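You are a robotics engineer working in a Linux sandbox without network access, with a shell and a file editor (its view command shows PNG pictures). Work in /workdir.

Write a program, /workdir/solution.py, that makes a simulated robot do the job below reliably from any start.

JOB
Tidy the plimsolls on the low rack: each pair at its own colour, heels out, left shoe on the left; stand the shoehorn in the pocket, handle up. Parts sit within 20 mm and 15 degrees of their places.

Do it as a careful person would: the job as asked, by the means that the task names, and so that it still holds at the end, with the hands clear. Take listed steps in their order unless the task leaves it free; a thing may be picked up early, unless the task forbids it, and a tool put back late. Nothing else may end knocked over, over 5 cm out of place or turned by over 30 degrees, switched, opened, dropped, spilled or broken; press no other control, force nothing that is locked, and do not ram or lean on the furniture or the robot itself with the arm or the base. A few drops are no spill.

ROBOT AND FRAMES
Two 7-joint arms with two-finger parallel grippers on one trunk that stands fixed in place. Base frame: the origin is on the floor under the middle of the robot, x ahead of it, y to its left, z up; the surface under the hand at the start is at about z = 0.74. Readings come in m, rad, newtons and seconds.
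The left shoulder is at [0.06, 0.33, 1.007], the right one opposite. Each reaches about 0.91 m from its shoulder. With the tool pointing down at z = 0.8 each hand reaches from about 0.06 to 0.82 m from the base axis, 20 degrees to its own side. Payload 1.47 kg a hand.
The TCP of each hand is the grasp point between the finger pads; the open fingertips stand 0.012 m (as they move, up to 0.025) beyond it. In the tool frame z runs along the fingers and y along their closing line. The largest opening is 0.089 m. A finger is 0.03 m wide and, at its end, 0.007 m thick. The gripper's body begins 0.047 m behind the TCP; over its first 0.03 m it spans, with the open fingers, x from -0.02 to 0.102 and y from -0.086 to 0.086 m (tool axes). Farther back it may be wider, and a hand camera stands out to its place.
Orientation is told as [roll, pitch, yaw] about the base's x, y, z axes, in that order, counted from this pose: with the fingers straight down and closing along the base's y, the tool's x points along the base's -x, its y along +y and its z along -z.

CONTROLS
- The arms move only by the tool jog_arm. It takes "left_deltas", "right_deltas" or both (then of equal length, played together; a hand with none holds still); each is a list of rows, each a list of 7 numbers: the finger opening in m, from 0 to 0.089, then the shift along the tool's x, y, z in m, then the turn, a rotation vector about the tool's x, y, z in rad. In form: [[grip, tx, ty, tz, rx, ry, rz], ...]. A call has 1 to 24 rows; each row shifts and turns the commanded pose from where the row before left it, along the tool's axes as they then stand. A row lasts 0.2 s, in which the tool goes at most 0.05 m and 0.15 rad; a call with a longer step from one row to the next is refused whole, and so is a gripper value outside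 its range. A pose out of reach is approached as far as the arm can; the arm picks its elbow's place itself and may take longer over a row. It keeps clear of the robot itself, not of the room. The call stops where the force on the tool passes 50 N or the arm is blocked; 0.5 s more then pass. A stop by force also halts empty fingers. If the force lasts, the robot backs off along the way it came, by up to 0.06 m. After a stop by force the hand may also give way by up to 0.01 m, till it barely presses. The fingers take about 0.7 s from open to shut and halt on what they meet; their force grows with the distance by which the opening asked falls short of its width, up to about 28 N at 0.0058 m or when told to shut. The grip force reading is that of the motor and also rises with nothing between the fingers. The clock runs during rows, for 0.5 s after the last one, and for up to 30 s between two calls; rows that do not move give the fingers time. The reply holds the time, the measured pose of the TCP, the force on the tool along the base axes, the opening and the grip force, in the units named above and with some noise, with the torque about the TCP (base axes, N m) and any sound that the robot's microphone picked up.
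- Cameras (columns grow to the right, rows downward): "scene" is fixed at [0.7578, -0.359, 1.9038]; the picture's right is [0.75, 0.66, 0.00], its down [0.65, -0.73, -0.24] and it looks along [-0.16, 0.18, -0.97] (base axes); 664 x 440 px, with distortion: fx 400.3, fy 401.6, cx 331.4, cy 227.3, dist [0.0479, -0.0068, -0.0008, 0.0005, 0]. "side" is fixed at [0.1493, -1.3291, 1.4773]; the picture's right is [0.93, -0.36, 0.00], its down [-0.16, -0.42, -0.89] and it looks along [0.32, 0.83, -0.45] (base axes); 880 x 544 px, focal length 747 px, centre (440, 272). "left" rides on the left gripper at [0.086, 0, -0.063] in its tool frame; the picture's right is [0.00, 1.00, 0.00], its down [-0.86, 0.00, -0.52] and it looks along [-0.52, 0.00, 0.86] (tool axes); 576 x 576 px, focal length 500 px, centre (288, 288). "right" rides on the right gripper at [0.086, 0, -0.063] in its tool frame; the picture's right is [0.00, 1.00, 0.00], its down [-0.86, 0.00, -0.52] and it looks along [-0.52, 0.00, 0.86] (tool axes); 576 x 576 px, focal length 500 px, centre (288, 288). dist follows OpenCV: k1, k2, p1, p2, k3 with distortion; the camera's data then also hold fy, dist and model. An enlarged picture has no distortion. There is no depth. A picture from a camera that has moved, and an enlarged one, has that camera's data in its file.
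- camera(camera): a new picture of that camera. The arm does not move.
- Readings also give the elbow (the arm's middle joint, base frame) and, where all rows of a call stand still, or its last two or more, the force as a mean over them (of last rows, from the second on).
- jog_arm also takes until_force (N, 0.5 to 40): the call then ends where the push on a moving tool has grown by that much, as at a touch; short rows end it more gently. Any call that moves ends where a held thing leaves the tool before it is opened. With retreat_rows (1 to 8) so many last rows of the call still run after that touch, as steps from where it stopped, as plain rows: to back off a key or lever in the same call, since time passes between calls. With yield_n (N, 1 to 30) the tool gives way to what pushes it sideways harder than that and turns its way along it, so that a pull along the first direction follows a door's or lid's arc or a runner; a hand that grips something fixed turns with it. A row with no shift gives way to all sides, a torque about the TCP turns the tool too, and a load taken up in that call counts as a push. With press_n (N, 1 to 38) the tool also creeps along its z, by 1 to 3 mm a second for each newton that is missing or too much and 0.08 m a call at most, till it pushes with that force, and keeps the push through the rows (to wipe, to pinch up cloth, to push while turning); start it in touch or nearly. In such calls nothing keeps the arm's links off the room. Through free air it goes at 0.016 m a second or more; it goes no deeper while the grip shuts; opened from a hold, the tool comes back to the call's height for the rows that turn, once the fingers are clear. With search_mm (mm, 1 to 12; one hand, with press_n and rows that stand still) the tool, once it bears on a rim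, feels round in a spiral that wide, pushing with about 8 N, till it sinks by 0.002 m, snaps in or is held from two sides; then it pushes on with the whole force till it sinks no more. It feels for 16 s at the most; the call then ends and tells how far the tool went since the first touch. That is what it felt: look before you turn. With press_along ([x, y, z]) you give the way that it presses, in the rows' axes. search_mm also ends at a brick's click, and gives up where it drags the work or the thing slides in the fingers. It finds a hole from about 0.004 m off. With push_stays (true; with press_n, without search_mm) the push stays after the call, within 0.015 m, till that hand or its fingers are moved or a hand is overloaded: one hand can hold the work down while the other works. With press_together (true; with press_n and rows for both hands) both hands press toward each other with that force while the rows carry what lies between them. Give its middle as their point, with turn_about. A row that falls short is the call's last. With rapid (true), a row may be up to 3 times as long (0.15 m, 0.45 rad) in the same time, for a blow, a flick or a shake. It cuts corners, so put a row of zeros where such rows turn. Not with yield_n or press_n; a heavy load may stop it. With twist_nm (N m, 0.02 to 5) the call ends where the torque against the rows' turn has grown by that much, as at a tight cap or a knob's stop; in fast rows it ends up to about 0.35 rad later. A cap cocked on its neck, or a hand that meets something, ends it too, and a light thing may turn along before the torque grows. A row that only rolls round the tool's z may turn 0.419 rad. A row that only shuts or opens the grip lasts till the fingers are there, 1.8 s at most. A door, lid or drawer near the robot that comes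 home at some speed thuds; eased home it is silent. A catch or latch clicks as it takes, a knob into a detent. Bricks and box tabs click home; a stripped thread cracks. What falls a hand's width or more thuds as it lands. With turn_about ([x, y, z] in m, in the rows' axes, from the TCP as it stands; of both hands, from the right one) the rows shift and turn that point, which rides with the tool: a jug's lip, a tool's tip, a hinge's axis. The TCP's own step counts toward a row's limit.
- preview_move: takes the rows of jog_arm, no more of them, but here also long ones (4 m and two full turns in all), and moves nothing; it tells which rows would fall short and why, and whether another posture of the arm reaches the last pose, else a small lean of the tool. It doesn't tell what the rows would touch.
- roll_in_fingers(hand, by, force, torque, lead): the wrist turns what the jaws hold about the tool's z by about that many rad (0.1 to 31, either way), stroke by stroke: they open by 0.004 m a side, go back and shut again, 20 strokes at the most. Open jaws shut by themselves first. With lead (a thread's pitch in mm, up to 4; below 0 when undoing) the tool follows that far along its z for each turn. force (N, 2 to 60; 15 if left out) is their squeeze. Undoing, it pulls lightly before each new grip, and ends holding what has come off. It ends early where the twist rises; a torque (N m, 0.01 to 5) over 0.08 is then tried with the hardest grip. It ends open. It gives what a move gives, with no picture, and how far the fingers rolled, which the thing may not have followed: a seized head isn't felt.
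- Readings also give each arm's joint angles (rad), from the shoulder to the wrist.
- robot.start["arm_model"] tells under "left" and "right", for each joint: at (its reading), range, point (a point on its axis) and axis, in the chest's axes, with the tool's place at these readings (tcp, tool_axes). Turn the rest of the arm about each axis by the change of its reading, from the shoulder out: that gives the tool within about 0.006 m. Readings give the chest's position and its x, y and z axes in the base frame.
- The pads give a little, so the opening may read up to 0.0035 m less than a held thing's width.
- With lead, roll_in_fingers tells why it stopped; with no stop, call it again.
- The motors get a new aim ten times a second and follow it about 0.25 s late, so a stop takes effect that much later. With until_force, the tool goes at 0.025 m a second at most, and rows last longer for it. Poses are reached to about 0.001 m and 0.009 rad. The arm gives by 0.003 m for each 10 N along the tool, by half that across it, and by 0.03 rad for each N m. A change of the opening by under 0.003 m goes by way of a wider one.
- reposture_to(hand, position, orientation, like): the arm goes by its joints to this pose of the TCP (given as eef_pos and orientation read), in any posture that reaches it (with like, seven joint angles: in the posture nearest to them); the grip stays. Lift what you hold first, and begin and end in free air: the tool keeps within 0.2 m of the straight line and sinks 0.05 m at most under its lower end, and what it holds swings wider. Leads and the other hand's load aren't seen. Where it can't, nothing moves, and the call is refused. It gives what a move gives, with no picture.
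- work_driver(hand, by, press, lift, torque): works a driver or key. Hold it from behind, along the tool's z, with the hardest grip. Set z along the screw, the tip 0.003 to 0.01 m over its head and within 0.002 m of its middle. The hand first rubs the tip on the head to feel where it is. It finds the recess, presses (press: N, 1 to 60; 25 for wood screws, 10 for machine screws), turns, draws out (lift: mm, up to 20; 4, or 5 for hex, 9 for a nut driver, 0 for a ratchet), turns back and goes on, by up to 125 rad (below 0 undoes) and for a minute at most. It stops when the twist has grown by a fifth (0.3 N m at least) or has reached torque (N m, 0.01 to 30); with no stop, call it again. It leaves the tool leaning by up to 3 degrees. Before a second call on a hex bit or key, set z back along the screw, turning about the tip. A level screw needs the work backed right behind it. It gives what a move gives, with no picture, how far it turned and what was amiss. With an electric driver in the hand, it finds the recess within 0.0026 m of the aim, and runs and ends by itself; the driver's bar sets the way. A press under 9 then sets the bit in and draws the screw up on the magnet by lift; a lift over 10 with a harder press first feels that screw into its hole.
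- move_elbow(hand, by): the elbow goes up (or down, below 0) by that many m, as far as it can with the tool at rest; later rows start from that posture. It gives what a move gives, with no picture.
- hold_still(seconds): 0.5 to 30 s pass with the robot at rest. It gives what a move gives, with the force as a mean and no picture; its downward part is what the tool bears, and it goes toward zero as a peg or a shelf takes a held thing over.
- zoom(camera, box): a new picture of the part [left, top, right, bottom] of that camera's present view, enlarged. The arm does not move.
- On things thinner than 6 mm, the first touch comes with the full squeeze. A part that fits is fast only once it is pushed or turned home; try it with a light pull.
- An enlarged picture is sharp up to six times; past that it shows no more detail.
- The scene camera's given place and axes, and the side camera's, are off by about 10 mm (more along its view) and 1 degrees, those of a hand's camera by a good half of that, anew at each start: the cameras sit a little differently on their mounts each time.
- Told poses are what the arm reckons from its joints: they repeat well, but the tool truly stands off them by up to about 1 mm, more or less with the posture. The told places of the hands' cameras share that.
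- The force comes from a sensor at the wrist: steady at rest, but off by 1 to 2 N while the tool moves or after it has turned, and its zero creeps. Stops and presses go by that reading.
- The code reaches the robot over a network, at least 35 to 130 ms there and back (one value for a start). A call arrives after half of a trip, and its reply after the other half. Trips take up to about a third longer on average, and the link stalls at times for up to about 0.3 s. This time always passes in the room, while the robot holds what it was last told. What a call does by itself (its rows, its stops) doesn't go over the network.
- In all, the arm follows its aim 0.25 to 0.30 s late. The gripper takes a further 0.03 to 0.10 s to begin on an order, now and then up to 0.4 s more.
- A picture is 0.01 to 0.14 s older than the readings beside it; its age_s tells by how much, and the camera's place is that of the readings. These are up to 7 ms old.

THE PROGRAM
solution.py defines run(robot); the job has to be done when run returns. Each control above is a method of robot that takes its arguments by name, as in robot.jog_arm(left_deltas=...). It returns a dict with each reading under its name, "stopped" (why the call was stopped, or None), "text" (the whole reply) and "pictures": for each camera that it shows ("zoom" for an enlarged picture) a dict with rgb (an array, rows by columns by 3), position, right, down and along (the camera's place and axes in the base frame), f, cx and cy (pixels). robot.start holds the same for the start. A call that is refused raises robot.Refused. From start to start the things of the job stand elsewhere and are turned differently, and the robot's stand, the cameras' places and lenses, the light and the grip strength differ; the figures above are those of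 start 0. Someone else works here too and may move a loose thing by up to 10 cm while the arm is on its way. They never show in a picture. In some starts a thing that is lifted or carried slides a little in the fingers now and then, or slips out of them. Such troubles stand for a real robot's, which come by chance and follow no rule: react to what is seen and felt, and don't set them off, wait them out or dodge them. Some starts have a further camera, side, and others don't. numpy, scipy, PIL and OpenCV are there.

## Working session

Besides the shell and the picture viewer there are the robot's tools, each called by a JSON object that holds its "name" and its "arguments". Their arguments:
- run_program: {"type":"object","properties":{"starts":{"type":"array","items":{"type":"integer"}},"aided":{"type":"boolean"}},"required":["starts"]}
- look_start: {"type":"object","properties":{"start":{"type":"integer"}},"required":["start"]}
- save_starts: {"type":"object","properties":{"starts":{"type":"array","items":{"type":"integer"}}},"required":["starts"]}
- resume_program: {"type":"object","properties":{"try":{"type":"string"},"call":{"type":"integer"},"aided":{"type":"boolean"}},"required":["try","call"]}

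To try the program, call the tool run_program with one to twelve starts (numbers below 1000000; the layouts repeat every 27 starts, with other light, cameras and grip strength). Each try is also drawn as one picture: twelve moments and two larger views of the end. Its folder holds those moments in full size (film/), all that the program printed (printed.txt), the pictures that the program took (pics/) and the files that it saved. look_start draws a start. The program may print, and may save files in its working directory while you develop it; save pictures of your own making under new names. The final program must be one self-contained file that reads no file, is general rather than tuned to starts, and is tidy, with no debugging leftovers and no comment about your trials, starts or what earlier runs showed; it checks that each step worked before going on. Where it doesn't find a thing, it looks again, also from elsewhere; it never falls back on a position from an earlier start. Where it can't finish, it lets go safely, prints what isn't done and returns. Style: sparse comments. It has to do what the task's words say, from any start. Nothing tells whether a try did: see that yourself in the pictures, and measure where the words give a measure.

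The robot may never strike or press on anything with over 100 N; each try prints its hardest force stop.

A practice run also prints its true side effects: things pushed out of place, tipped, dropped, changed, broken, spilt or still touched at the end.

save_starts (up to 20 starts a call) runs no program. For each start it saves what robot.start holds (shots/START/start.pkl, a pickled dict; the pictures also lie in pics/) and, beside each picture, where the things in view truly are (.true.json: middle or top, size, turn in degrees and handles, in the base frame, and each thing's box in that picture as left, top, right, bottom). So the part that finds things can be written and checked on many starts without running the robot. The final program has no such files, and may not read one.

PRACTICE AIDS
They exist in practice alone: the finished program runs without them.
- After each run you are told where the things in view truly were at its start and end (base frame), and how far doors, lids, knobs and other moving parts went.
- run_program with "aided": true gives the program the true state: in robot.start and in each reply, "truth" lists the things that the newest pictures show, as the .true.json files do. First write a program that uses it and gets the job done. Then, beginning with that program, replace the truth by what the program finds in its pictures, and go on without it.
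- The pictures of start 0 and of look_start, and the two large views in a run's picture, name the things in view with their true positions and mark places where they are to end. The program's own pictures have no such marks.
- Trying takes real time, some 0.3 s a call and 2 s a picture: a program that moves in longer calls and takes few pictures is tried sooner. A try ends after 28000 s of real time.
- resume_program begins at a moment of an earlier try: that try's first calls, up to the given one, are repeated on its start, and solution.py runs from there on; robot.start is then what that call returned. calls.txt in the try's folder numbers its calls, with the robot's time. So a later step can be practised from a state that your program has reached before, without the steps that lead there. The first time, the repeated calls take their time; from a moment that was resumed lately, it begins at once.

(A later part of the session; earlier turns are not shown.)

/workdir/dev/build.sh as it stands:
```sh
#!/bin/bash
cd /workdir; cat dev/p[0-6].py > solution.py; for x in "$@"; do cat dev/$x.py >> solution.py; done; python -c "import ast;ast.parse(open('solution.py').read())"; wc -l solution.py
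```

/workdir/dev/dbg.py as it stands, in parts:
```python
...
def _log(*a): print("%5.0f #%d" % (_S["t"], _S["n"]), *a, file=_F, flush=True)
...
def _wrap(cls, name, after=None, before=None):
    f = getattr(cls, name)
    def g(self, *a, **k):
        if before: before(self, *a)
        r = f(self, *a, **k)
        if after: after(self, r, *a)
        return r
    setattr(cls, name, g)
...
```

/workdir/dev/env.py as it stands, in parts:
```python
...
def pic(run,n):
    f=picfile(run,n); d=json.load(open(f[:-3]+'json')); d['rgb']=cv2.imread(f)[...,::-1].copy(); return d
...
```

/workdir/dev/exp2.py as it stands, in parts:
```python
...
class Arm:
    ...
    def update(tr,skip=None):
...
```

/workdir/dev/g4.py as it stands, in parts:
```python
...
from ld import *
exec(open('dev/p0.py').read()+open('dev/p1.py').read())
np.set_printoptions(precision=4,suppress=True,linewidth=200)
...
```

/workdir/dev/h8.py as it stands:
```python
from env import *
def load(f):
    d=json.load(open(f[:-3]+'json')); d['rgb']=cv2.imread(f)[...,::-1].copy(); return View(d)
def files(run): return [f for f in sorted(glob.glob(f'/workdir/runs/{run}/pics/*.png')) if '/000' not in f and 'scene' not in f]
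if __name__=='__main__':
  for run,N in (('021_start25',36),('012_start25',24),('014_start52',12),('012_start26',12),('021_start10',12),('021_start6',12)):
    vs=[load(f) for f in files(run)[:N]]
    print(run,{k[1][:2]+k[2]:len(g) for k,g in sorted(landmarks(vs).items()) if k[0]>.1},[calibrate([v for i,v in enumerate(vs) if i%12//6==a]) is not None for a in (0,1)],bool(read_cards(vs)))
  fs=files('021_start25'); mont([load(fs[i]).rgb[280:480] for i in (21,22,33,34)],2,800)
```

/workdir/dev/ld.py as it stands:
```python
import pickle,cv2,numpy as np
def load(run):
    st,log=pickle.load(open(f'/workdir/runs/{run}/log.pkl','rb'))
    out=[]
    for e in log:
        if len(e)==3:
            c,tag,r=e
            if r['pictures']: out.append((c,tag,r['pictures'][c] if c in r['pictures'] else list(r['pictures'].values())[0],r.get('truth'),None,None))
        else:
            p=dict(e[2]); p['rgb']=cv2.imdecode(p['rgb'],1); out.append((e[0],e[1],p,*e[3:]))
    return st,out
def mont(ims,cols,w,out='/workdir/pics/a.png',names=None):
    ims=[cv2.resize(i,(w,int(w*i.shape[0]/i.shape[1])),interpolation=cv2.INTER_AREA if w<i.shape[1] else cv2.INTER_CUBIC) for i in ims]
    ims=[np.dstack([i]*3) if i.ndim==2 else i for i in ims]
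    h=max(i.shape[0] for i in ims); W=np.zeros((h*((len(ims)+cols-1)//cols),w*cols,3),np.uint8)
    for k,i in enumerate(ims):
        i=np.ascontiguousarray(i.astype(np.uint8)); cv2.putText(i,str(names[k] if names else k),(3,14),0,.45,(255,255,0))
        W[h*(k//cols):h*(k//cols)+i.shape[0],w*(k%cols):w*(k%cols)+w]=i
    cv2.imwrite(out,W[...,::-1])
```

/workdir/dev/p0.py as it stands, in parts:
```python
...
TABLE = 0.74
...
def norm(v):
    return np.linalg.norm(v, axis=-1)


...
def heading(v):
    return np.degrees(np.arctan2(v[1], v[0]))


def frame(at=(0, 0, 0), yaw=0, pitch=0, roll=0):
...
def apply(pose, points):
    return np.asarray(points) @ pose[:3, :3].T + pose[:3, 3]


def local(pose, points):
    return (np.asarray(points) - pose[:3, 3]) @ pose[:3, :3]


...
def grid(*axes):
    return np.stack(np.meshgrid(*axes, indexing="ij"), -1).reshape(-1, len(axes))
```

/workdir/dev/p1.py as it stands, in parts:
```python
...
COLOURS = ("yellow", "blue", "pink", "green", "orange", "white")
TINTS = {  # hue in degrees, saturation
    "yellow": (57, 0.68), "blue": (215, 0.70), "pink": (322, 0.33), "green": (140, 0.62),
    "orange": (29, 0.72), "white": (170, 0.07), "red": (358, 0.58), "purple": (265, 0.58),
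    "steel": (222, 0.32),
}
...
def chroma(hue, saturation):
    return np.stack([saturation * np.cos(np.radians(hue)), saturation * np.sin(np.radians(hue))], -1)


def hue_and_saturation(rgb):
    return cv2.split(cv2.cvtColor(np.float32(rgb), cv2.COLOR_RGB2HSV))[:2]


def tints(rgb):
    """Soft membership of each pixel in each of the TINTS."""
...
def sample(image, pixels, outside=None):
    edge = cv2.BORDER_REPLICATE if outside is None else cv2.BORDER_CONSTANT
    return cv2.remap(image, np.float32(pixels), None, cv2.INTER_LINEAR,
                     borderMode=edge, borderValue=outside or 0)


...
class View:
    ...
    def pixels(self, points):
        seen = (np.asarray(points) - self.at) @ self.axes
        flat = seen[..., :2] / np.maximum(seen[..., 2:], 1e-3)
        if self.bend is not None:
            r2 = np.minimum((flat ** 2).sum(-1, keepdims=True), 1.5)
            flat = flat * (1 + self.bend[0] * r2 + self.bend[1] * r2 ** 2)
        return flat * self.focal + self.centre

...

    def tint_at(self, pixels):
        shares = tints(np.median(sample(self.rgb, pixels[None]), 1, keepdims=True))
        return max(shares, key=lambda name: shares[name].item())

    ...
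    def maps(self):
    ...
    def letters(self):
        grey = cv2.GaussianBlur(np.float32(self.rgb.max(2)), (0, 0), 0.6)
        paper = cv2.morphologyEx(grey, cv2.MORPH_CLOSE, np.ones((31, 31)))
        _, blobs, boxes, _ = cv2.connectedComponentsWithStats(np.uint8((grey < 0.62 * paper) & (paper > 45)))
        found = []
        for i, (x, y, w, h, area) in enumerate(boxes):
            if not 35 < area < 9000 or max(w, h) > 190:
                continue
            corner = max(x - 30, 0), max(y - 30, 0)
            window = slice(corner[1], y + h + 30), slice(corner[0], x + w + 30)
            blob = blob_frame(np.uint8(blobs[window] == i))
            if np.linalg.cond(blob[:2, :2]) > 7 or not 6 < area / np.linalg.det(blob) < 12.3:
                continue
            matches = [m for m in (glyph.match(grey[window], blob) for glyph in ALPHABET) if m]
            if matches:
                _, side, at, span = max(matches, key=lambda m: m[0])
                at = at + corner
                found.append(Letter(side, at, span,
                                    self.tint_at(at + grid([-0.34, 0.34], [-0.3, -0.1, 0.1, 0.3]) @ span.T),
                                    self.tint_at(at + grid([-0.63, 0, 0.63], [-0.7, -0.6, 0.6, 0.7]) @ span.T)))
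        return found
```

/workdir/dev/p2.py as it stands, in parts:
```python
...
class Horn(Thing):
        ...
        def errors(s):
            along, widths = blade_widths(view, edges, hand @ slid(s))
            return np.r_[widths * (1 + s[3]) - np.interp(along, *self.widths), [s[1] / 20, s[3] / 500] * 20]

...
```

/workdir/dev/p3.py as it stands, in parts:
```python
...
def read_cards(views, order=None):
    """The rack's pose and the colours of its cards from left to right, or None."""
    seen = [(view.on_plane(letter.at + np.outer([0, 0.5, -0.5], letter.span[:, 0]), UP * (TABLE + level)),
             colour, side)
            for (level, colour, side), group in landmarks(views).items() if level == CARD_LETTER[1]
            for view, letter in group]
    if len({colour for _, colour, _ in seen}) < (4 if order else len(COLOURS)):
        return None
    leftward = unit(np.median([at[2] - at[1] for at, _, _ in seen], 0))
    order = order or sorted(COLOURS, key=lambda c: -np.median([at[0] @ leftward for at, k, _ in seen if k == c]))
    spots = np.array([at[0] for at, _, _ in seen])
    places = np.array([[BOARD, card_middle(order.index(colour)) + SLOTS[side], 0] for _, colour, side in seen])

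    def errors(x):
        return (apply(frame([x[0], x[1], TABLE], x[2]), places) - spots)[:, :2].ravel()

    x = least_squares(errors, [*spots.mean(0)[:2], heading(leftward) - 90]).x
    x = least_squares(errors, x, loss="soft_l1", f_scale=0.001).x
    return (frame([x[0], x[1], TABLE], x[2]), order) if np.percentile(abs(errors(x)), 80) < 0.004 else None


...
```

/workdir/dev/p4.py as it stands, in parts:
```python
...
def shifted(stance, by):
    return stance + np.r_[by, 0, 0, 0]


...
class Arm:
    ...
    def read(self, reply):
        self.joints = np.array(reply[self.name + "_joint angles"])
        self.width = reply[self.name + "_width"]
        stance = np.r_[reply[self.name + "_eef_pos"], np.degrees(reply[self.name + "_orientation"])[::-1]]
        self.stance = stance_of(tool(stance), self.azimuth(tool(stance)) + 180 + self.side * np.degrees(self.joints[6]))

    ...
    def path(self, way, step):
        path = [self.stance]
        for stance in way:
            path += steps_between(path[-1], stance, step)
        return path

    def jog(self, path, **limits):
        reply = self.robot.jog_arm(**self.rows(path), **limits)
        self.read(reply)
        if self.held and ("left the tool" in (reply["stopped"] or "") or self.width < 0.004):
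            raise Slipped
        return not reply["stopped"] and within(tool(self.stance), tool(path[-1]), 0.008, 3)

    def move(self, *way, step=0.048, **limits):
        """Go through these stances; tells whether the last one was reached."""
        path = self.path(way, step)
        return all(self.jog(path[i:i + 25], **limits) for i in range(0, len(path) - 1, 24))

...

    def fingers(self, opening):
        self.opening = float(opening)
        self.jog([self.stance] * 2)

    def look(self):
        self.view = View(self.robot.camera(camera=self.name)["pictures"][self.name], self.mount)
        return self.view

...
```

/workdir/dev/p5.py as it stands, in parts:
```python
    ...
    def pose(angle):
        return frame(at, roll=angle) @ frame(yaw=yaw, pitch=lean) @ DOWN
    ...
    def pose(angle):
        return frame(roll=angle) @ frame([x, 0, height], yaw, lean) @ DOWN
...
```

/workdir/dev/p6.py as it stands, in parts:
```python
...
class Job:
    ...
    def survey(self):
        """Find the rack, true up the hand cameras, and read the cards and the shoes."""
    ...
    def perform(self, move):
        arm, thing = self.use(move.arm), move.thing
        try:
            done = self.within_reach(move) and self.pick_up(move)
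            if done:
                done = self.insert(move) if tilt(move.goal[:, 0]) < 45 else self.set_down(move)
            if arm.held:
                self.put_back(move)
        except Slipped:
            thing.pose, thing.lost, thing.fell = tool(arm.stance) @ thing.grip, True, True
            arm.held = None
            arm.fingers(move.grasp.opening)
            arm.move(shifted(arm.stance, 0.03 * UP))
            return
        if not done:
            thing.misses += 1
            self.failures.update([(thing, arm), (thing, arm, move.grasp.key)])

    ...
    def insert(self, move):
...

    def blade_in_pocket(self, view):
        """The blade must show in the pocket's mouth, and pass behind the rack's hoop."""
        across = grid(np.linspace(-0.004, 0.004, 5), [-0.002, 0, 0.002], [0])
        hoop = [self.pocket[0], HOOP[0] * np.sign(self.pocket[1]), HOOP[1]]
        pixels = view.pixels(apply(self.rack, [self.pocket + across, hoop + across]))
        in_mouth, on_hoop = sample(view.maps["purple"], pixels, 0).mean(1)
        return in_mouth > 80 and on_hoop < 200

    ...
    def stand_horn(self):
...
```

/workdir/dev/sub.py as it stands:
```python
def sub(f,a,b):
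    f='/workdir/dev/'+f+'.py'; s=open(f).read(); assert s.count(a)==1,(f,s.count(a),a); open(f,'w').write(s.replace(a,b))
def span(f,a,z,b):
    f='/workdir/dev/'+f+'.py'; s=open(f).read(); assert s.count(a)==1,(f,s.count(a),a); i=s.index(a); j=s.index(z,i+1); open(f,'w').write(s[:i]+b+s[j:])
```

View /workdir/pics/a.png

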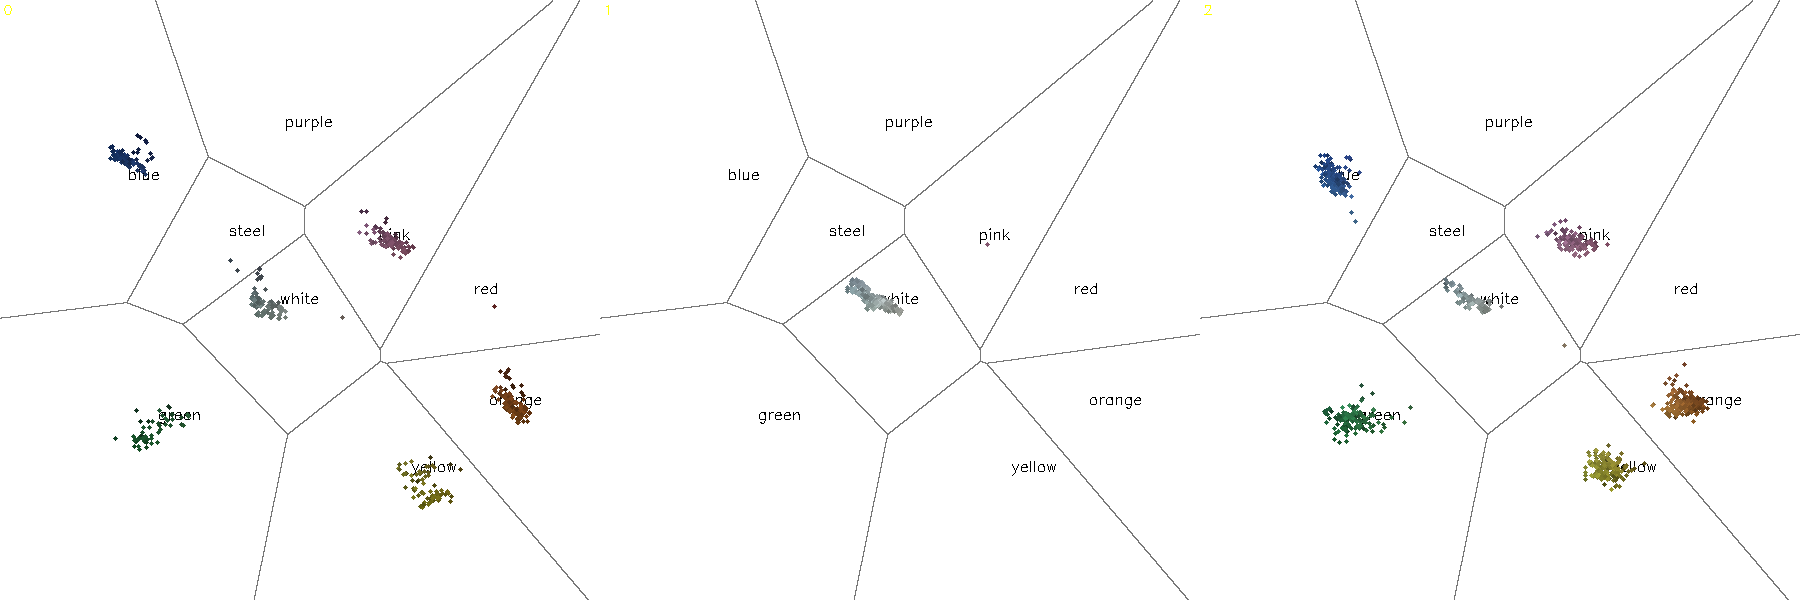

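```bash
cd /workdir && python - <<'E'
import sys; sys.path.insert(0,'dev')
from sub import *
sub('p1','''    def tint_at(self, pixels):
        shares = tints(np.median(sample(self.rgb, pixels[None]), 1, keepdims=True))
        return max(shares, key=lambda name: shares[name].item())''','''    def colour_at(self, pixels):
        seen = chroma(*hue_and_saturation(np.median(sample(self.rgb, pixels[None]), 1, keepdims=True)))[0, 0]
        return min(COLOURS, key=lambda name: norm(seen - chroma(*TINTS[name])))''')
s=open('dev/p1.py').read().replace('self.tint_at(','self.colour_at('); open('dev/p1.py','w').write(s)
span('p3','''    if len({colour for _, colour, _ in seen})''','''    leftward''','''    needed = 4 if order else len(COLOURS)
    if len({colour for _, colour, _ in seen}) < needed:
        return None
''')
sub('p3','''    return (frame([x[0], x[1], TABLE], x[2]), order) if np.percentile(abs(errors(x)), 80) < 0.004 else None''',
'''    fitting = [colour for (_, colour, _), error in zip(seen, norm(errors(x).reshape(-1, 2))) if error < 0.006]
    if len(set(fitting)) < needed or len(fitting) < 0.75 * len(seen):
        return None
    return frame([x[0], x[1], TABLE], x[2]), order''')
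sub('p4','''    def fingers(self, opening):
        self.opening = float(opening)
        self.jog([self.stance] * 2)''','''    def fingers(self, opening, rows=1):
        self.opening = float(opening)
        self.jog([self.stance] * (rows + 1))''')
sub('p6','''                arm.held = None
                arm.fingers(0.06)
''','''                self.ease_off(arm)
''')
sub('p6','''    def blade_in_pocket(self, view):''','''    def ease_off(self, arm):
        """Let go of the standing shoehorn in two steps; if it tips sideways, stand it up again."""
        arm.held = None
        offsets = np.linspace(-0.035, 0.035, 71)
        across = apply(self.horn.pose, grid([0.022], offsets, [0]))
        for tries_left in (3, 2, 1, 0):
            arm.fingers(arm.width + 0.005, rows=8)
            arm.fingers(0.06, rows=14)
            view = arm.look()
            handle = np.float32(sample(view.maps["purple"], view.pixels(across)[None], 0)[0])
            aside = handle @ offsets / (handle.sum() + 1)
            if abs(aside) < 0.009 or not tries_left:
                return
            arm.fingers(0)
            arm.move(shifted(arm.stance, -0.003 * np.sign(aside) * self.horn.pose[:3, 1]), step=0.002)

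    def blade_in_pocket(self, view):''')
E
cat > dev/x2.py <<'E'


def _hs():
    t = [t for t in _S["truth"] if t["name"] == "shoehorn"]
    if not t: return "?"
    t = t[0]; d = (local(_J[0].rack, t["centre"]) - _J[0].pocket) * 1000
    return "x%.0f y%.0f tw%.0f t%d" % (d[0], d[1], (t["yaw"] - heading(_J[0].rack[:, 0])) % 180 - 90, t["tilt"])
_J = []
_wrap(Job, "ease_off", before=lambda *a: _S.update(ease=1), after=lambda *a: _S.update(ease=0))
_wrap(Arm, "look", after=lambda *a: _S.get("ease") and _log("REL", _hs()))
_wrap(Job, "check_horn", after=lambda *a: _log("REL end", _hs()))
def _work(j):
    _J.append(j); j.survey(); j.stand_horn()
Job.work = _work
Job.finish = lambda j: None
E
dev/build.sh dbg x2; python dev/h8.py
```

```text
1572 solution.py
021_start25 {'blL': 2, 'blR': 1, 'grL': 3, 'grR': 3, 'orL': 4, 'orR': 4, 'piL': 4, 'piR': 3, 'whL': 5, 'whR': 4, 'yeL': 3, 'yeR': 3} [True, True] True
012_start25 {'blL': 1, 'grL': 2, 'grR': 2, 'orL': 2, 'orR': 3, 'piL': 3, 'piR': 2, 'whL': 6, 'whR': 4, 'yeL': 2, 'yeR': 2} [True, True] True
014_start52 {'blL': 2, 'blR': 2, 'grR': 1, 'orL': 2, 'orR': 4, 'piL': 3, 'piR': 1, 'whL': 3, 'whR': 1, 'yeL': 1, 'yeR': 1} [True, True] True
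012_start26 {'blL': 4, 'blR': 3, 'grL': 1, 'grR': 3, 'orL': 2, 'orR': 2, 'piL': 2, 'whL': 3, 'whR': 1, 'yeL': 1, 'yeR': 3} [True, True] True
021_start10 {'blL': 4, 'blR': 3, 'grL': 2, 'grR': 1, 'orL': 3, 'orR': 4, 'piL': 4, 'piR': 2, 'whL': 4, 'whR': 1, 'yeL': 2, 'yeR': 2} [True, True] True
021_start6 {'blL': 3, 'blR': 3, 'grL': 1, 'grR': 2, 'orL': 4, 'orR': 4, 'piL': 4, 'piR': 2, 'whL': 4, 'whR': 2, 'yeL': 2, 'yeR': 2} [True, True] True
```

{"name": "run_program", "arguments": {"starts": [25,4036,79,80,106,107,133,134], "aided": true}}

```text
start 25: the program ran to its end; ended at 224 s after 122 calls; force stops 0; side effects: none; picture: runs/022_start25/film.png
truly, at the start (base frame, m): low plimsoll rack middle [0.594, -0.126, 0.806], turned 90.0 degrees; yellow plimsoll middle [0.599, -0.263, 0.819], turned -179.0 degrees; yellow plimsoll middle [0.603, 0.253, 0.819], turned -1.0 degrees; blue plimsoll middle [0.605, -0.357, 0.819], turned -1.0 degrees; blue plimsoll middle [0.602, -0.435, 0.819], turned -2.0 degrees; pink plimsoll middle [0.604, -0.609, 0.819], turned 2.0 degrees; pink plimsoll middle [0.601, -0.013, 0.819], turned 178.0 degrees; green plimsoll middle [0.604, 0.331, 0.819], turned 2.0 degrees; green plimsoll middle [0.598, -0.529, 0.819], turned -178.0 degrees; orange plimsoll middle [0.604, 0.159, 0.819], turned 0.0 degrees; orange plimsoll middle [0.601, 0.081, 0.819], turned -2.0 degrees; white plimsoll middle [0.602, -0.093, 0.818], turned -1.0 degrees; white plimsoll middle [0.599, -0.185, 0.819], turned 178.0 degrees; shoehorn middle [0.397, -0.277, 0.747], turned -97.0 degrees
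truly, at the end (base frame, m): low plimsoll rack middle [0.594, -0.126, 0.806], turned 90.0 degrees; yellow plimsoll middle [0.599, -0.263, 0.819], turned -179.0 degrees; yellow plimsoll middle [0.603, 0.253, 0.819], turned -1.0 degrees; blue plimsoll middle [0.605, -0.357, 0.819], turned -1.0 degrees; blue plimsoll middle [0.602, -0.435, 0.819], turned -2.0 degrees; pink plimsoll middle [0.604, -0.609, 0.819], turned 2.0 degrees; pink plimsoll middle [0.601, -0.013, 0.819], turned 178.0 degrees; green plimsoll middle [0.604, 0.331, 0.819], turned 2.0 degrees; green plimsoll middle [0.598, -0.529, 0.819], turned -178.0 degrees; orange plimsoll middle [0.604, 0.159, 0.819], turned 0.0 degrees; orange plimsoll middle [0.601, 0.081, 0.819], turned -2.0 degrees; white plimsoll middle [0.602, -0.093, 0.818], turned -1.0 degrees; white plimsoll middle [0.599, -0.185, 0.819], turned 178.0 degrees; shoehorn middle [0.605, 0.407, 0.839], turned 97.0 degrees; trail shoe middle [0.938, 0.181, 1.017], turned 1.0 degrees
{'straighten': 2, 'moves': 2} real 228 events 0

start 4036: the program ran to its end; ended at 126 s after 74 calls; force stops 0; side effects: none; picture: runs/022_start4036/film.png
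truly, at the start (base frame, m): low plimsoll rack middle [0.562, 0.198, 0.806], turned -91.0 degrees; yellow plimsoll middle [0.559, 0.335, 0.819], turned 1.0 degrees; yellow plimsoll middle [0.548, -0.181, 0.819], turned 178.0 degrees; blue plimsoll middle [0.554, 0.429, 0.819], turned 178.0 degrees; blue plimsoll middle [0.558, 0.507, 0.819], turned 177.0 degrees; pink plimsoll middle [0.558, 0.681, 0.819], turned -178.0 degrees; pink plimsoll middle [0.553, 0.085, 0.819], turned -2.0 degrees; green plimsoll middle [0.546, -0.259, 0.819], turned -179.0 degrees; green plimsoll middle [0.564, 0.601, 0.819], turned 1.0 degrees; orange plimsoll middle [0.548, -0.087, 0.819], turned 179.0 degrees; orange plimsoll middle [0.552, -0.009, 0.819], turned 177.0 degrees; white plimsoll middle [0.554, 0.165, 0.818], turned 178.0 degrees; white plimsoll middle [0.558, 0.257, 0.819], turned -3.0 degrees; shoehorn middle [0.394, -0.102, 0.747], turned -100.0 degrees
truly, at the end (base frame, m): low plimsoll rack middle [0.562, 0.198, 0.806], turned -91.0 degrees; yellow plimsoll middle [0.559, 0.335, 0.819], turned 1.0 degrees; yellow plimsoll middle [0.548, -0.181, 0.819], turned 178.0 degrees; blue plimsoll middle [0.554, 0.429, 0.819], turned 178.0 degrees; blue plimsoll middle [0.558, 0.507, 0.819], turned 177.0 degrees; pink plimsoll middle [0.558, 0.681, 0.819], turned -178.0 degrees; pink plimsoll middle [0.553, 0.085, 0.819], turned -2.0 degrees; green plimsoll middle [0.546, -0.259, 0.819], turned -179.0 degrees; green plimsoll middle [0.564, 0.601, 0.819], turned 1.0 degrees; orange plimsoll middle [0.548, -0.087, 0.819], turned 179.0 degrees; orange plimsoll middle [0.552, -0.009, 0.819], turned 177.0 degrees; white plimsoll middle [0.554, 0.165, 0.818], turned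 178.0 degrees; white plimsoll middle [0.558, 0.257, 0.819], turned -3.0 degrees; shoehorn middle [0.548, -0.334, 0.839], turned -87.0 degrees
{'straighten': 3, 'moves': 1} real 130 events 0

start 79: the program ran to its end; ended at 173 s after 95 calls; force stops 0; side effects: none; picture: runs/022_start79/film.png
truly, at the start (base frame, m): low plimsoll rack middle [0.594, -0.126, 0.806], turned 90.0 degrees; yellow plimsoll middle [0.599, -0.263, 0.819], turned -179.0 degrees; yellow plimsoll middle [0.603, 0.253, 0.819], turned -1.0 degrees; blue plimsoll middle [0.605, -0.357, 0.819], turned -1.0 degrees; blue plimsoll middle [0.602, -0.435, 0.819], turned -2.0 degrees; pink plimsoll middle [0.604, -0.609, 0.819], turned 2.0 degrees; pink plimsoll middle [0.601, -0.013, 0.819], turned 178.0 degrees; green plimsoll middle [0.604, 0.331, 0.819], turned 2.0 degrees; green plimsoll middle [0.598, -0.529, 0.819], turned -178.0 degrees; orange plimsoll middle [0.604, 0.159, 0.819], turned 0.0 degrees; orange plimsoll middle [0.601, 0.081, 0.819], turned -2.0 degrees; white plimsoll middle [0.602, -0.093, 0.818], turned -1.0 degrees; white plimsoll middle [0.599, -0.185, 0.819], turned 178.0 degrees; shoehorn middle [0.397, -0.277, 0.747], turned -97.0 degrees
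truly, at the end (base frame, m): low plimsoll rack middle [0.594, -0.126, 0.806], turned 90.0 degrees; yellow plimsoll middle [0.599, -0.263, 0.819], turned -179.0 degrees; yellow plimsoll middle [0.603, 0.253, 0.819], turned -1.0 degrees; blue plimsoll middle [0.605, -0.357, 0.819], turned -1.0 degrees; blue plimsoll middle [0.602, -0.435, 0.819], turned -2.0 degrees; pink plimsoll middle [0.604, -0.609, 0.819], turned 2.0 degrees; pink plimsoll middle [0.601, -0.013, 0.819], turned 178.0 degrees; green plimsoll middle [0.604, 0.331, 0.819], turned 2.0 degrees; green plimsoll middle [0.598, -0.529, 0.819], turned -178.0 degrees; orange plimsoll middle [0.604, 0.159, 0.819], turned 0.0 degrees; orange plimsoll middle [0.601, 0.081, 0.819], turned -2.0 degrees; white plimsoll middle [0.602, -0.093, 0.818], turned -1.0 degrees; white plimsoll middle [0.599, -0.185, 0.819], turned 178.0 degrees; shoehorn middle [0.604, 0.407, 0.839], turned 96.0 degrees; trail shoe middle [0.938, 0.181, 1.017], turned 1.0 degrees
{'straighten': 2, 'moves': 2} real 172 events 0

start 80: the program ran to its end; ended at 245 s after 141 calls; force stops 0; side effects: shoehorn on the floor; picture: runs/022_start80/film.png
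truly, at the start (base frame, m): low plimsoll rack middle [0.59, 0.167, 0.806], turned 89.0 degrees; yellow plimsoll middle [0.593, 0.03, 0.819], turned -179.0 degrees; yellow plimsoll middle [0.605, 0.546, 0.819], turned -2.0 degrees; blue plimsoll middle [0.598, -0.065, 0.819], turned -2.0 degrees; blue plimsoll middle [0.594, -0.142, 0.819], turned -3.0 degrees; pink plimsoll middle [0.593, -0.316, 0.819], turned 1.0 degrees; pink plimsoll middle [0.599, 0.28, 0.819], turned 178.0 degrees; green plimsoll middle [0.607, 0.623, 0.819], turned 1.0 degrees; green plimsoll middle [0.588, -0.236, 0.819], turned -179.0 degrees; orange plimsoll middle [0.604, 0.451, 0.819], turned -1.0 degrees; orange plimsoll middle [0.601, 0.374, 0.819], turned -3.0 degrees; white plimsoll middle [0.598, 0.2, 0.818], turned -2.0 degrees; white plimsoll middle [0.594, 0.108, 0.819], turned 177.0 degrees; shoehorn middle [0.438, -0.278, 0.747], turned -92.0 degrees
truly, at the end (base frame, m): low plimsoll rack middle [0.59, 0.167, 0.806], turned 89.0 degrees; yellow plimsoll middle [0.593, 0.03, 0.819], turned -179.0 degrees; yellow plimsoll middle [0.605, 0.546, 0.819], turned -2.0 degrees; blue plimsoll middle [0.598, -0.065, 0.819], turned -2.0 degrees; blue plimsoll middle [0.594, -0.142, 0.819], turned -3.0 degrees; pink plimsoll middle [0.593, -0.316, 0.819], turned 1.0 degrees; pink plimsoll middle [0.599, 0.28, 0.819], turned 178.0 degrees; green plimsoll middle [0.607, 0.623, 0.819], turned 1.0 degrees; green plimsoll middle [0.588, -0.236, 0.819], turned -179.0 degrees; orange plimsoll middle [0.604, 0.451, 0.819], turned -1.0 degrees; orange plimsoll middle [0.601, 0.374, 0.819], turned -3.0 degrees; white plimsoll middle [0.598, 0.2, 0.818], turned -2.0 degrees; white plimsoll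 middle [0.594, 0.108, 0.819], turned 177.0 degrees; shoehorn middle [0.405, 0.118, 0.007], turned 45.0 degrees
{'moves': 3, 'straighten': 1} real 252 events 2

start 106: the program ran to its end; ended at 164 s after 93 calls; force stops 0; side effects: none; picture: runs/022_start106/film.png
truly, at the start (base frame, m): low plimsoll rack middle [0.594, -0.126, 0.806], turned 90.0 degrees; yellow plimsoll middle [0.599, -0.263, 0.819], turned -179.0 degrees; yellow plimsoll middle [0.603, 0.253, 0.819], turned -1.0 degrees; blue plimsoll middle [0.605, -0.357, 0.819], turned -1.0 degrees; blue plimsoll middle [0.602, -0.435, 0.819], turned -2.0 degrees; pink plimsoll middle [0.604, -0.609, 0.819], turned 2.0 degrees; pink plimsoll middle [0.601, -0.013, 0.819], turned 178.0 degrees; green plimsoll middle [0.604, 0.331, 0.819], turned 2.0 degrees; green plimsoll middle [0.598, -0.529, 0.819], turned -178.0 degrees; orange plimsoll middle [0.604, 0.159, 0.819], turned 0.0 degrees; orange plimsoll middle [0.601, 0.081, 0.819], turned -2.0 degrees; white plimsoll middle [0.602, -0.093, 0.818], turned -1.0 degrees; white plimsoll middle [0.599, -0.185, 0.819], turned 178.0 degrees; shoehorn middle [0.397, -0.277, 0.747], turned -97.0 degrees
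truly, at the end (base frame, m): low plimsoll rack middle [0.594, -0.126, 0.806], turned 90.0 degrees; yellow plimsoll middle [0.599, -0.263, 0.819], turned -179.0 degrees; yellow plimsoll middle [0.603, 0.253, 0.819], turned -1.0 degrees; blue plimsoll middle [0.605, -0.357, 0.819], turned -1.0 degrees; blue plimsoll middle [0.602, -0.435, 0.819], turned -2.0 degrees; pink plimsoll middle [0.604, -0.609, 0.819], turned 2.0 degrees; pink plimsoll middle [0.601, -0.013, 0.819], turned 178.0 degrees; green plimsoll middle [0.604, 0.331, 0.819], turned 2.0 degrees; green plimsoll middle [0.598, -0.529, 0.819], turned -178.0 degrees; orange plimsoll middle [0.604, 0.159, 0.819], turned 0.0 degrees; orange plimsoll middle [0.601, 0.081, 0.819], turned -2.0 degrees; white plimsoll middle [0.602, -0.093, 0.818], turned -1.0 degrees; white plimsoll middle [0.599, -0.185, 0.819], turned 178.0 degrees; shoehorn middle [0.602, 0.407, 0.839], turned 95.0 degrees; trail shoe middle [0.938, 0.181, 1.017], turned 1.0 degrees
{'straighten': 1, 'moves': 2} real 176 events 0

start 107: the program ran to its end; ended at 205 s after 106 calls; force stops 0; side effects: none; picture: runs/022_start107/film.png
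truly, at the start (base frame, m): low plimsoll rack middle [0.59, 0.167, 0.806], turned 89.0 degrees; yellow plimsoll middle [0.593, 0.03, 0.819], turned -179.0 degrees; yellow plimsoll middle [0.605, 0.546, 0.819], turned -2.0 degrees; blue plimsoll middle [0.598, -0.065, 0.819], turned -2.0 degrees; blue plimsoll middle [0.594, -0.142, 0.819], turned -3.0 degrees; pink plimsoll middle [0.593, -0.316, 0.819], turned 1.0 degrees; pink plimsoll middle [0.599, 0.28, 0.819], turned 178.0 degrees; green plimsoll middle [0.607, 0.623, 0.819], turned 1.0 degrees; green plimsoll middle [0.588, -0.236, 0.819], turned -179.0 degrees; orange plimsoll middle [0.604, 0.451, 0.819], turned -1.0 degrees; orange plimsoll middle [0.601, 0.374, 0.819], turned -3.0 degrees; white plimsoll middle [0.598, 0.2, 0.818], turned -2.0 degrees; white plimsoll middle [0.594, 0.108, 0.819], turned 177.0 degrees; shoehorn middle [0.438, -0.278, 0.747], turned -92.0 degrees
truly, at the end (base frame, m): low plimsoll rack middle [0.59, 0.167, 0.806], turned 89.0 degrees; yellow plimsoll middle [0.593, 0.03, 0.819], turned -179.0 degrees; yellow plimsoll middle [0.605, 0.546, 0.819], turned -2.0 degrees; blue plimsoll middle [0.598, -0.065, 0.819], turned -2.0 degrees; blue plimsoll middle [0.594, -0.142, 0.819], turned -3.0 degrees; pink plimsoll middle [0.593, -0.316, 0.819], turned 1.0 degrees; pink plimsoll middle [0.599, 0.28, 0.819], turned 178.0 degrees; green plimsoll middle [0.607, 0.623, 0.819], turned 1.0 degrees; green plimsoll middle [0.588, -0.236, 0.819], turned -179.0 degrees; orange plimsoll middle [0.604, 0.451, 0.819], turned -1.0 degrees; orange plimsoll middle [0.601, 0.374, 0.819], turned -3.0 degrees; white plimsoll middle [0.598, 0.2, 0.818], turned -2.0 degrees; white plimsoll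 middle [0.594, 0.108, 0.819], turned 177.0 degrees; shoehorn middle [0.609, 0.7, 0.839], turned 75.0 degrees
{'straighten': 4, 'moves': 2} real 207 events 0

start 133: the program ran to its end; ended at 173 s after 95 calls; force stops 0; side effects: none; picture: runs/022_start133/film.png
truly, at the start (base frame, m): low plimsoll rack middle [0.594, -0.126, 0.806], turned 90.0 degrees; yellow plimsoll middle [0.599, -0.263, 0.819], turned -179.0 degrees; yellow plimsoll middle [0.603, 0.253, 0.819], turned -1.0 degrees; blue plimsoll middle [0.605, -0.357, 0.819], turned -1.0 degrees; blue plimsoll middle [0.602, -0.435, 0.819], turned -2.0 degrees; pink plimsoll middle [0.604, -0.609, 0.819], turned 2.0 degrees; pink plimsoll middle [0.601, -0.013, 0.819], turned 178.0 degrees; green plimsoll middle [0.604, 0.331, 0.819], turned 2.0 degrees; green plimsoll middle [0.598, -0.529, 0.819], turned -178.0 degrees; orange plimsoll middle [0.604, 0.159, 0.819], turned 0.0 degrees; orange plimsoll middle [0.601, 0.081, 0.819], turned -2.0 degrees; white plimsoll middle [0.602, -0.093, 0.818], turned -1.0 degrees; white plimsoll middle [0.599, -0.185, 0.819], turned 178.0 degrees; shoehorn middle [0.397, -0.277, 0.747], turned -97.0 degrees
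truly, at the end (base frame, m): low plimsoll rack middle [0.594, -0.126, 0.806], turned 90.0 degrees; yellow plimsoll middle [0.599, -0.263, 0.819], turned -179.0 degrees; yellow plimsoll middle [0.603, 0.253, 0.819], turned -1.0 degrees; blue plimsoll middle [0.605, -0.357, 0.819], turned -1.0 degrees; blue plimsoll middle [0.602, -0.435, 0.819], turned -2.0 degrees; pink plimsoll middle [0.604, -0.609, 0.819], turned 2.0 degrees; pink plimsoll middle [0.601, -0.013, 0.819], turned 178.0 degrees; green plimsoll middle [0.604, 0.331, 0.819], turned 2.0 degrees; green plimsoll middle [0.598, -0.529, 0.819], turned -178.0 degrees; orange plimsoll middle [0.604, 0.159, 0.819], turned 0.0 degrees; orange plimsoll middle [0.601, 0.081, 0.819], turned -2.0 degrees; white plimsoll middle [0.602, -0.093, 0.818], turned -1.0 degrees; white plimsoll middle [0.599, -0.185, 0.819], turned 178.0 degrees; shoehorn middle [0.602, 0.407, 0.839], turned 84.0 degrees; trail shoe middle [0.938, 0.181, 1.017], turned 1.0 degrees
{'straighten': 2, 'moves': 2} real 177 events 0

start 134: the program ran to its end; ended at 309 s after 158 calls; force stops 0; side effects: none; picture: runs/022_start134/film.png
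truly, at the start (base frame, m): low plimsoll rack middle [0.59, 0.167, 0.806], turned 89.0 degrees; yellow plimsoll middle [0.593, 0.03, 0.819], turned -179.0 degrees; yellow plimsoll middle [0.605, 0.546, 0.819], turned -2.0 degrees; blue plimsoll middle [0.598, -0.065, 0.819], turned -2.0 degrees; blue plimsoll middle [0.594, -0.142, 0.819], turned -3.0 degrees; pink plimsoll middle [0.593, -0.316, 0.819], turned 1.0 degrees; pink plimsoll middle [0.599, 0.28, 0.819], turned 178.0 degrees; green plimsoll middle [0.607, 0.623, 0.819], turned 1.0 degrees; green plimsoll middle [0.588, -0.236, 0.819], turned -179.0 degrees; orange plimsoll middle [0.604, 0.451, 0.819], turned -1.0 degrees; orange plimsoll middle [0.601, 0.374, 0.819], turned -3.0 degrees; white plimsoll middle [0.598, 0.2, 0.818], turned -2.0 degrees; white plimsoll middle [0.594, 0.108, 0.819], turned 177.0 degrees; shoehorn middle [0.438, -0.278, 0.747], turned -92.0 degrees
truly, at the end (base frame, m): low plimsoll rack middle [0.59, 0.167, 0.806], turned 89.0 degrees; yellow plimsoll middle [0.593, 0.03, 0.819], turned -179.0 degrees; yellow plimsoll middle [0.605, 0.546, 0.819], turned -2.0 degrees; blue plimsoll middle [0.598, -0.065, 0.819], turned -2.0 degrees; blue plimsoll middle [0.594, -0.142, 0.819], turned -3.0 degrees; pink plimsoll middle [0.593, -0.316, 0.819], turned 1.0 degrees; pink plimsoll middle [0.599, 0.28, 0.819], turned 178.0 degrees; green plimsoll middle [0.607, 0.623, 0.819], turned 1.0 degrees; green plimsoll middle [0.588, -0.236, 0.819], turned -179.0 degrees; orange plimsoll middle [0.604, 0.451, 0.819], turned -1.0 degrees; orange plimsoll middle [0.601, 0.374, 0.819], turned -3.0 degrees; white plimsoll middle [0.598, 0.2, 0.818], turned -2.0 degrees; white plimsoll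 middle [0.594, 0.108, 0.819], turned 177.0 degrees; shoehorn middle [0.608, 0.7, 0.839], turned 95.0 degrees
{'straighten': 6, 'moves': 4} real 310 events 1
```

```bash
cd /workdir && cp dev/solution_020.py solution.py; for r in runs/022_*; do echo $r $(grep -h SURVEY $r/trace.txt | sed 's/SURVEY.*lost/lost/') $(grep -h "REL" $r/trace.txt | sed 's/.*REL/|/'); grep '!!' $r/trace.txt | cut -c1-160; done
```

```text
runs/022_start106 53 #35 lost [] | x0 y4 tw5 t1 | end x0 y4 tw5 t1
runs/022_start107 62 #37 lost [] | x8 y4 tw-8 t9 | x-3 y4 tw-14 t5 | end x-3 y4 tw-14 t5
runs/022_start133 62 #37 lost [] | x0 y4 tw-6 t1 | end x0 y4 tw-6 t1
runs/022_start134 53 #35 lost [] | x-2 y2 tw6 t4 | end x-2 y2 tw6 t4
  145 #82 !! STOP stopped in row 9 (left hand): the held thing left the tool; the commanded pose is now the 
runs/022_start25 110 #64 lost [] | x-3 y4 tw7 t3 | end x-3 y4 tw7 t3
runs/022_start4036 58 #37 lost [] | x0 y5 tw4 t2 | end x0 y5 tw4 t2
runs/022_start79 61 #37 lost [] | x-3 y3 tw6 t3 | end x-3 y3 tw6 t3
runs/022_start80 57 #36 lost []
  169 #98 !! STOP stopped in row 10 (left hand): the held thing left the tool; the commanded pose is now the
  244 #141 !! find shoehorn False flat None 18, 0.007], 45.0, 88)]
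```

```bash
cd /workdir && f(){ awk -v a=$2 -v b=$3 '{n=substr($2,2)+0} n>=a && n<=b' runs/$1/trace.txt | sed 's/ j \[[^]]*\]//' | cut -c1-165; }; grep MOVE runs/022_start80/trace.txt | cut -c1-165; f 022_start80 95 99; grep "MOVE\|find" runs/022_start134/trace.txt | cut -c1-165;  f 022_start134 79 82; grep -o "depth [0-9.]*" runs/022_start80/trace.txt; grep -B3 "left the tool" runs/012_*/trace.txt | sed 's/ j \[[^]]*\]//; s/runs.012_//; s/.trace.txt//' | cut -c1-150; python - <<'E'
import sys; sys.path.insert(0,'/workdir/dev')
from env import *
mont([pic('022_start80',n)['rgb'] for n in (94,104)]+[pic('022_start134',n)['rgb'] for n in (78,88)],4,400)
E
```

```text
   80 #47 MOVE shoehorn right [ 0.032  0.     0.    22.   ] cost 224 [-0.151 -0.436  0.007] y-91 t2 -> [-0.2   -0.1    0.007] y-90 t2 real 81
  110 #66 MOVE shoehorn right [0.032 0.    0.    0.   ] cost 161 [-0.186 -0.438  0.007] y-92 t2 -> [-0.2   -0.3    0.007] y90 t2 real 114
  149 #87 MOVE shoehorn left [ 0.058  0.    48.     0.   ] cost 131 [-0.199 -0.3    0.007] y90 t2 -> [0.    0.548 0.103] y90 t90 real 153
  164 #95   confirm shoehorn True true [0.392, -0.143, 0.747] y165.0 t88 d[1. 1. 0.] mid 0.95 max 0.95@84
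  166 #96     jog_ l 1 [ 0.393 -0.086  0.768] [90. 46.  0.] w 0.0205 F [0.1, 0.3, 0.1] 
  167 #97     jog_ l 3 [ 0.393 -0.086  0.828] [90. 46.  0.] w 0.0205 F [0.0, 0.0, -0.4] 
  169 #98     jog_ l 24 [0.405 0.049 0.983] [89. 42. -0.] w 0.0 F [0.1, 0.8, -0.5] stopped in row 10 (left hand): the held thing left the tool; the commanded pose is
  169 #98 !! STOP stopped in row 10 (left hand): the held thing left the tool; the commanded pose is now the
  171 #99     jog_ l 1 [0.405 0.046 0.983] [89. 42. -0.] w 0.04 F [-0.1, 0.0, 0.0] 
   53 #35 find shoehorn True flat [-0.152 -0.436  0.007] y-91 t2 2.0 t88 d[-1. -1.  0.]
   78 #47 find shoehorn True flat [-0.151 -0.435  0.007] y-91 t2 2.0 t88 d[-0. -0.  0.]
   78 #47 MOVE shoehorn right [ 0.032  0.     0.    22.   ] cost 224 [-0.151 -0.435  0.007] y-91 t2 -> [-0.2   -0.1    0.007] y-90 t2 real 82
  123 #71 find shoehorn True flat [-0.199 -0.1    0.007] y-90 t2 7.0 t88 d[-0. -1.  0.]
  123 #71 MOVE shoehorn left [ 0.058  0.    48.     0.   ] cost 242 [-0.199 -0.1    0.007] y-90 t2 -> [0.002 0.547 0.103] y90 t90 real 126
  173 #98 find shoehorn True flat [-0.163 -0.21   0.007] y-53 t2 2.0 t88 d[-0. -0.  0.]
  173 #98 MOVE shoehorn right [  0.032   0.    -25.     12.   ] cost 347 [-0.163 -0.21   0.007] y-53 t2 -> [-0.2   -0.15   0.007] y90 t2 real 177
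  233 #124 find shoehorn True flat [-0.2   -0.149  0.007] y90 t2 5.0 t88 d[-0.  2.  0.]
  233 #124 MOVE shoehorn left [ 0.058  0.    48.     0.   ] cost 125 [-0.2   -0.149  0.007] y90 t2 -> [0.002 0.547 0.103] y90 t90 real 231
  140 #79   confirm shoehorn True true [0.395, 0.058, 0.747] y-167.0 t88 d[-0. -1.  0.] mid 0.92 max 0.92@84
  141 #80     jog_ l 1 [ 0.393 -0.001  0.769] [-91.  46.  -1.] w 0.0204 F [-0.2, -0.4, -0.1] 
  142 #81     jog_ l 3 [0.394 0.    0.829] [-91.  46.  -1.] w 0.0204 F [0.0, -0.4, -0.4] 
  145 #82     jog_ l 24 [0.402 0.104 0.986] [-118.   42.   -1.] w 0.0 F [0.7, 2.2, -0.2] stopped in row 9 (left hand): the held thing left the tool; the commanded po
  145 #82 !! STOP stopped in row 9 (left hand): the held thing left the tool; the commanded pose is now the 
depth 0.29800000000000015
start6-  487 #289   confirm orange L plimsoll True true [0.529, -0.229, 0.819] y-180.0 t0 d[-2.  2. -4.] label
start6-  489 #290     jog_ r 1 [ 0.542 -0.232  0.828] [-0.  8. -0.] w 0.0313 F [-1.6, -1.8, 7.0] 
start6-  490 #291     jog_ r 3 [ 0.541 -0.232  0.886] [ 0.  8. -0.] w 0.0292 F [-0.2, -0.1, -1.0] 
start6:  495 #292     jog_ r 14 [ 0.353 -0.446  0.945] [-90.   8.   0.] w 0.0 F [-1.0, -1.0, 0.5] stopped in row 14 (right hand): the held thing left 
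start6:  495 #292 !! STOP stopped in row 14 (right hand): the held thing left the tool; the commanded pose is now th
--
start6-  641 #379     jog_ r 1 [ 0.355 -0.289  0.769] [-90.  45.   0.] w 0.0204 F [0.3, -0.1, -0.1] 
start6-  642 #380     jog_ r 3 [ 0.355 -0.289  0.829] [-90.  45.   0.] w 0.0204 F [0.3, -0.1, -0.7] 
start6-  645 #381     jog_ r 11 [ 0.38  -0.46   0.981] [-90.  23.  -0.] w 0.0204 F [0.1, 0.5, -0.8] 
start6:  648 #382     jog_ r 11 [ 0.486 -0.455  1.046] [-89. -22.  -0.] w 0.0 F [0.9, 3.2, -2.0] stopped in row 9 (right hand): the held thing left th
start6:  648 #382 !! STOP stopped in row 9 (right hand): the held thing left the tool; the commanded pose is now the
```

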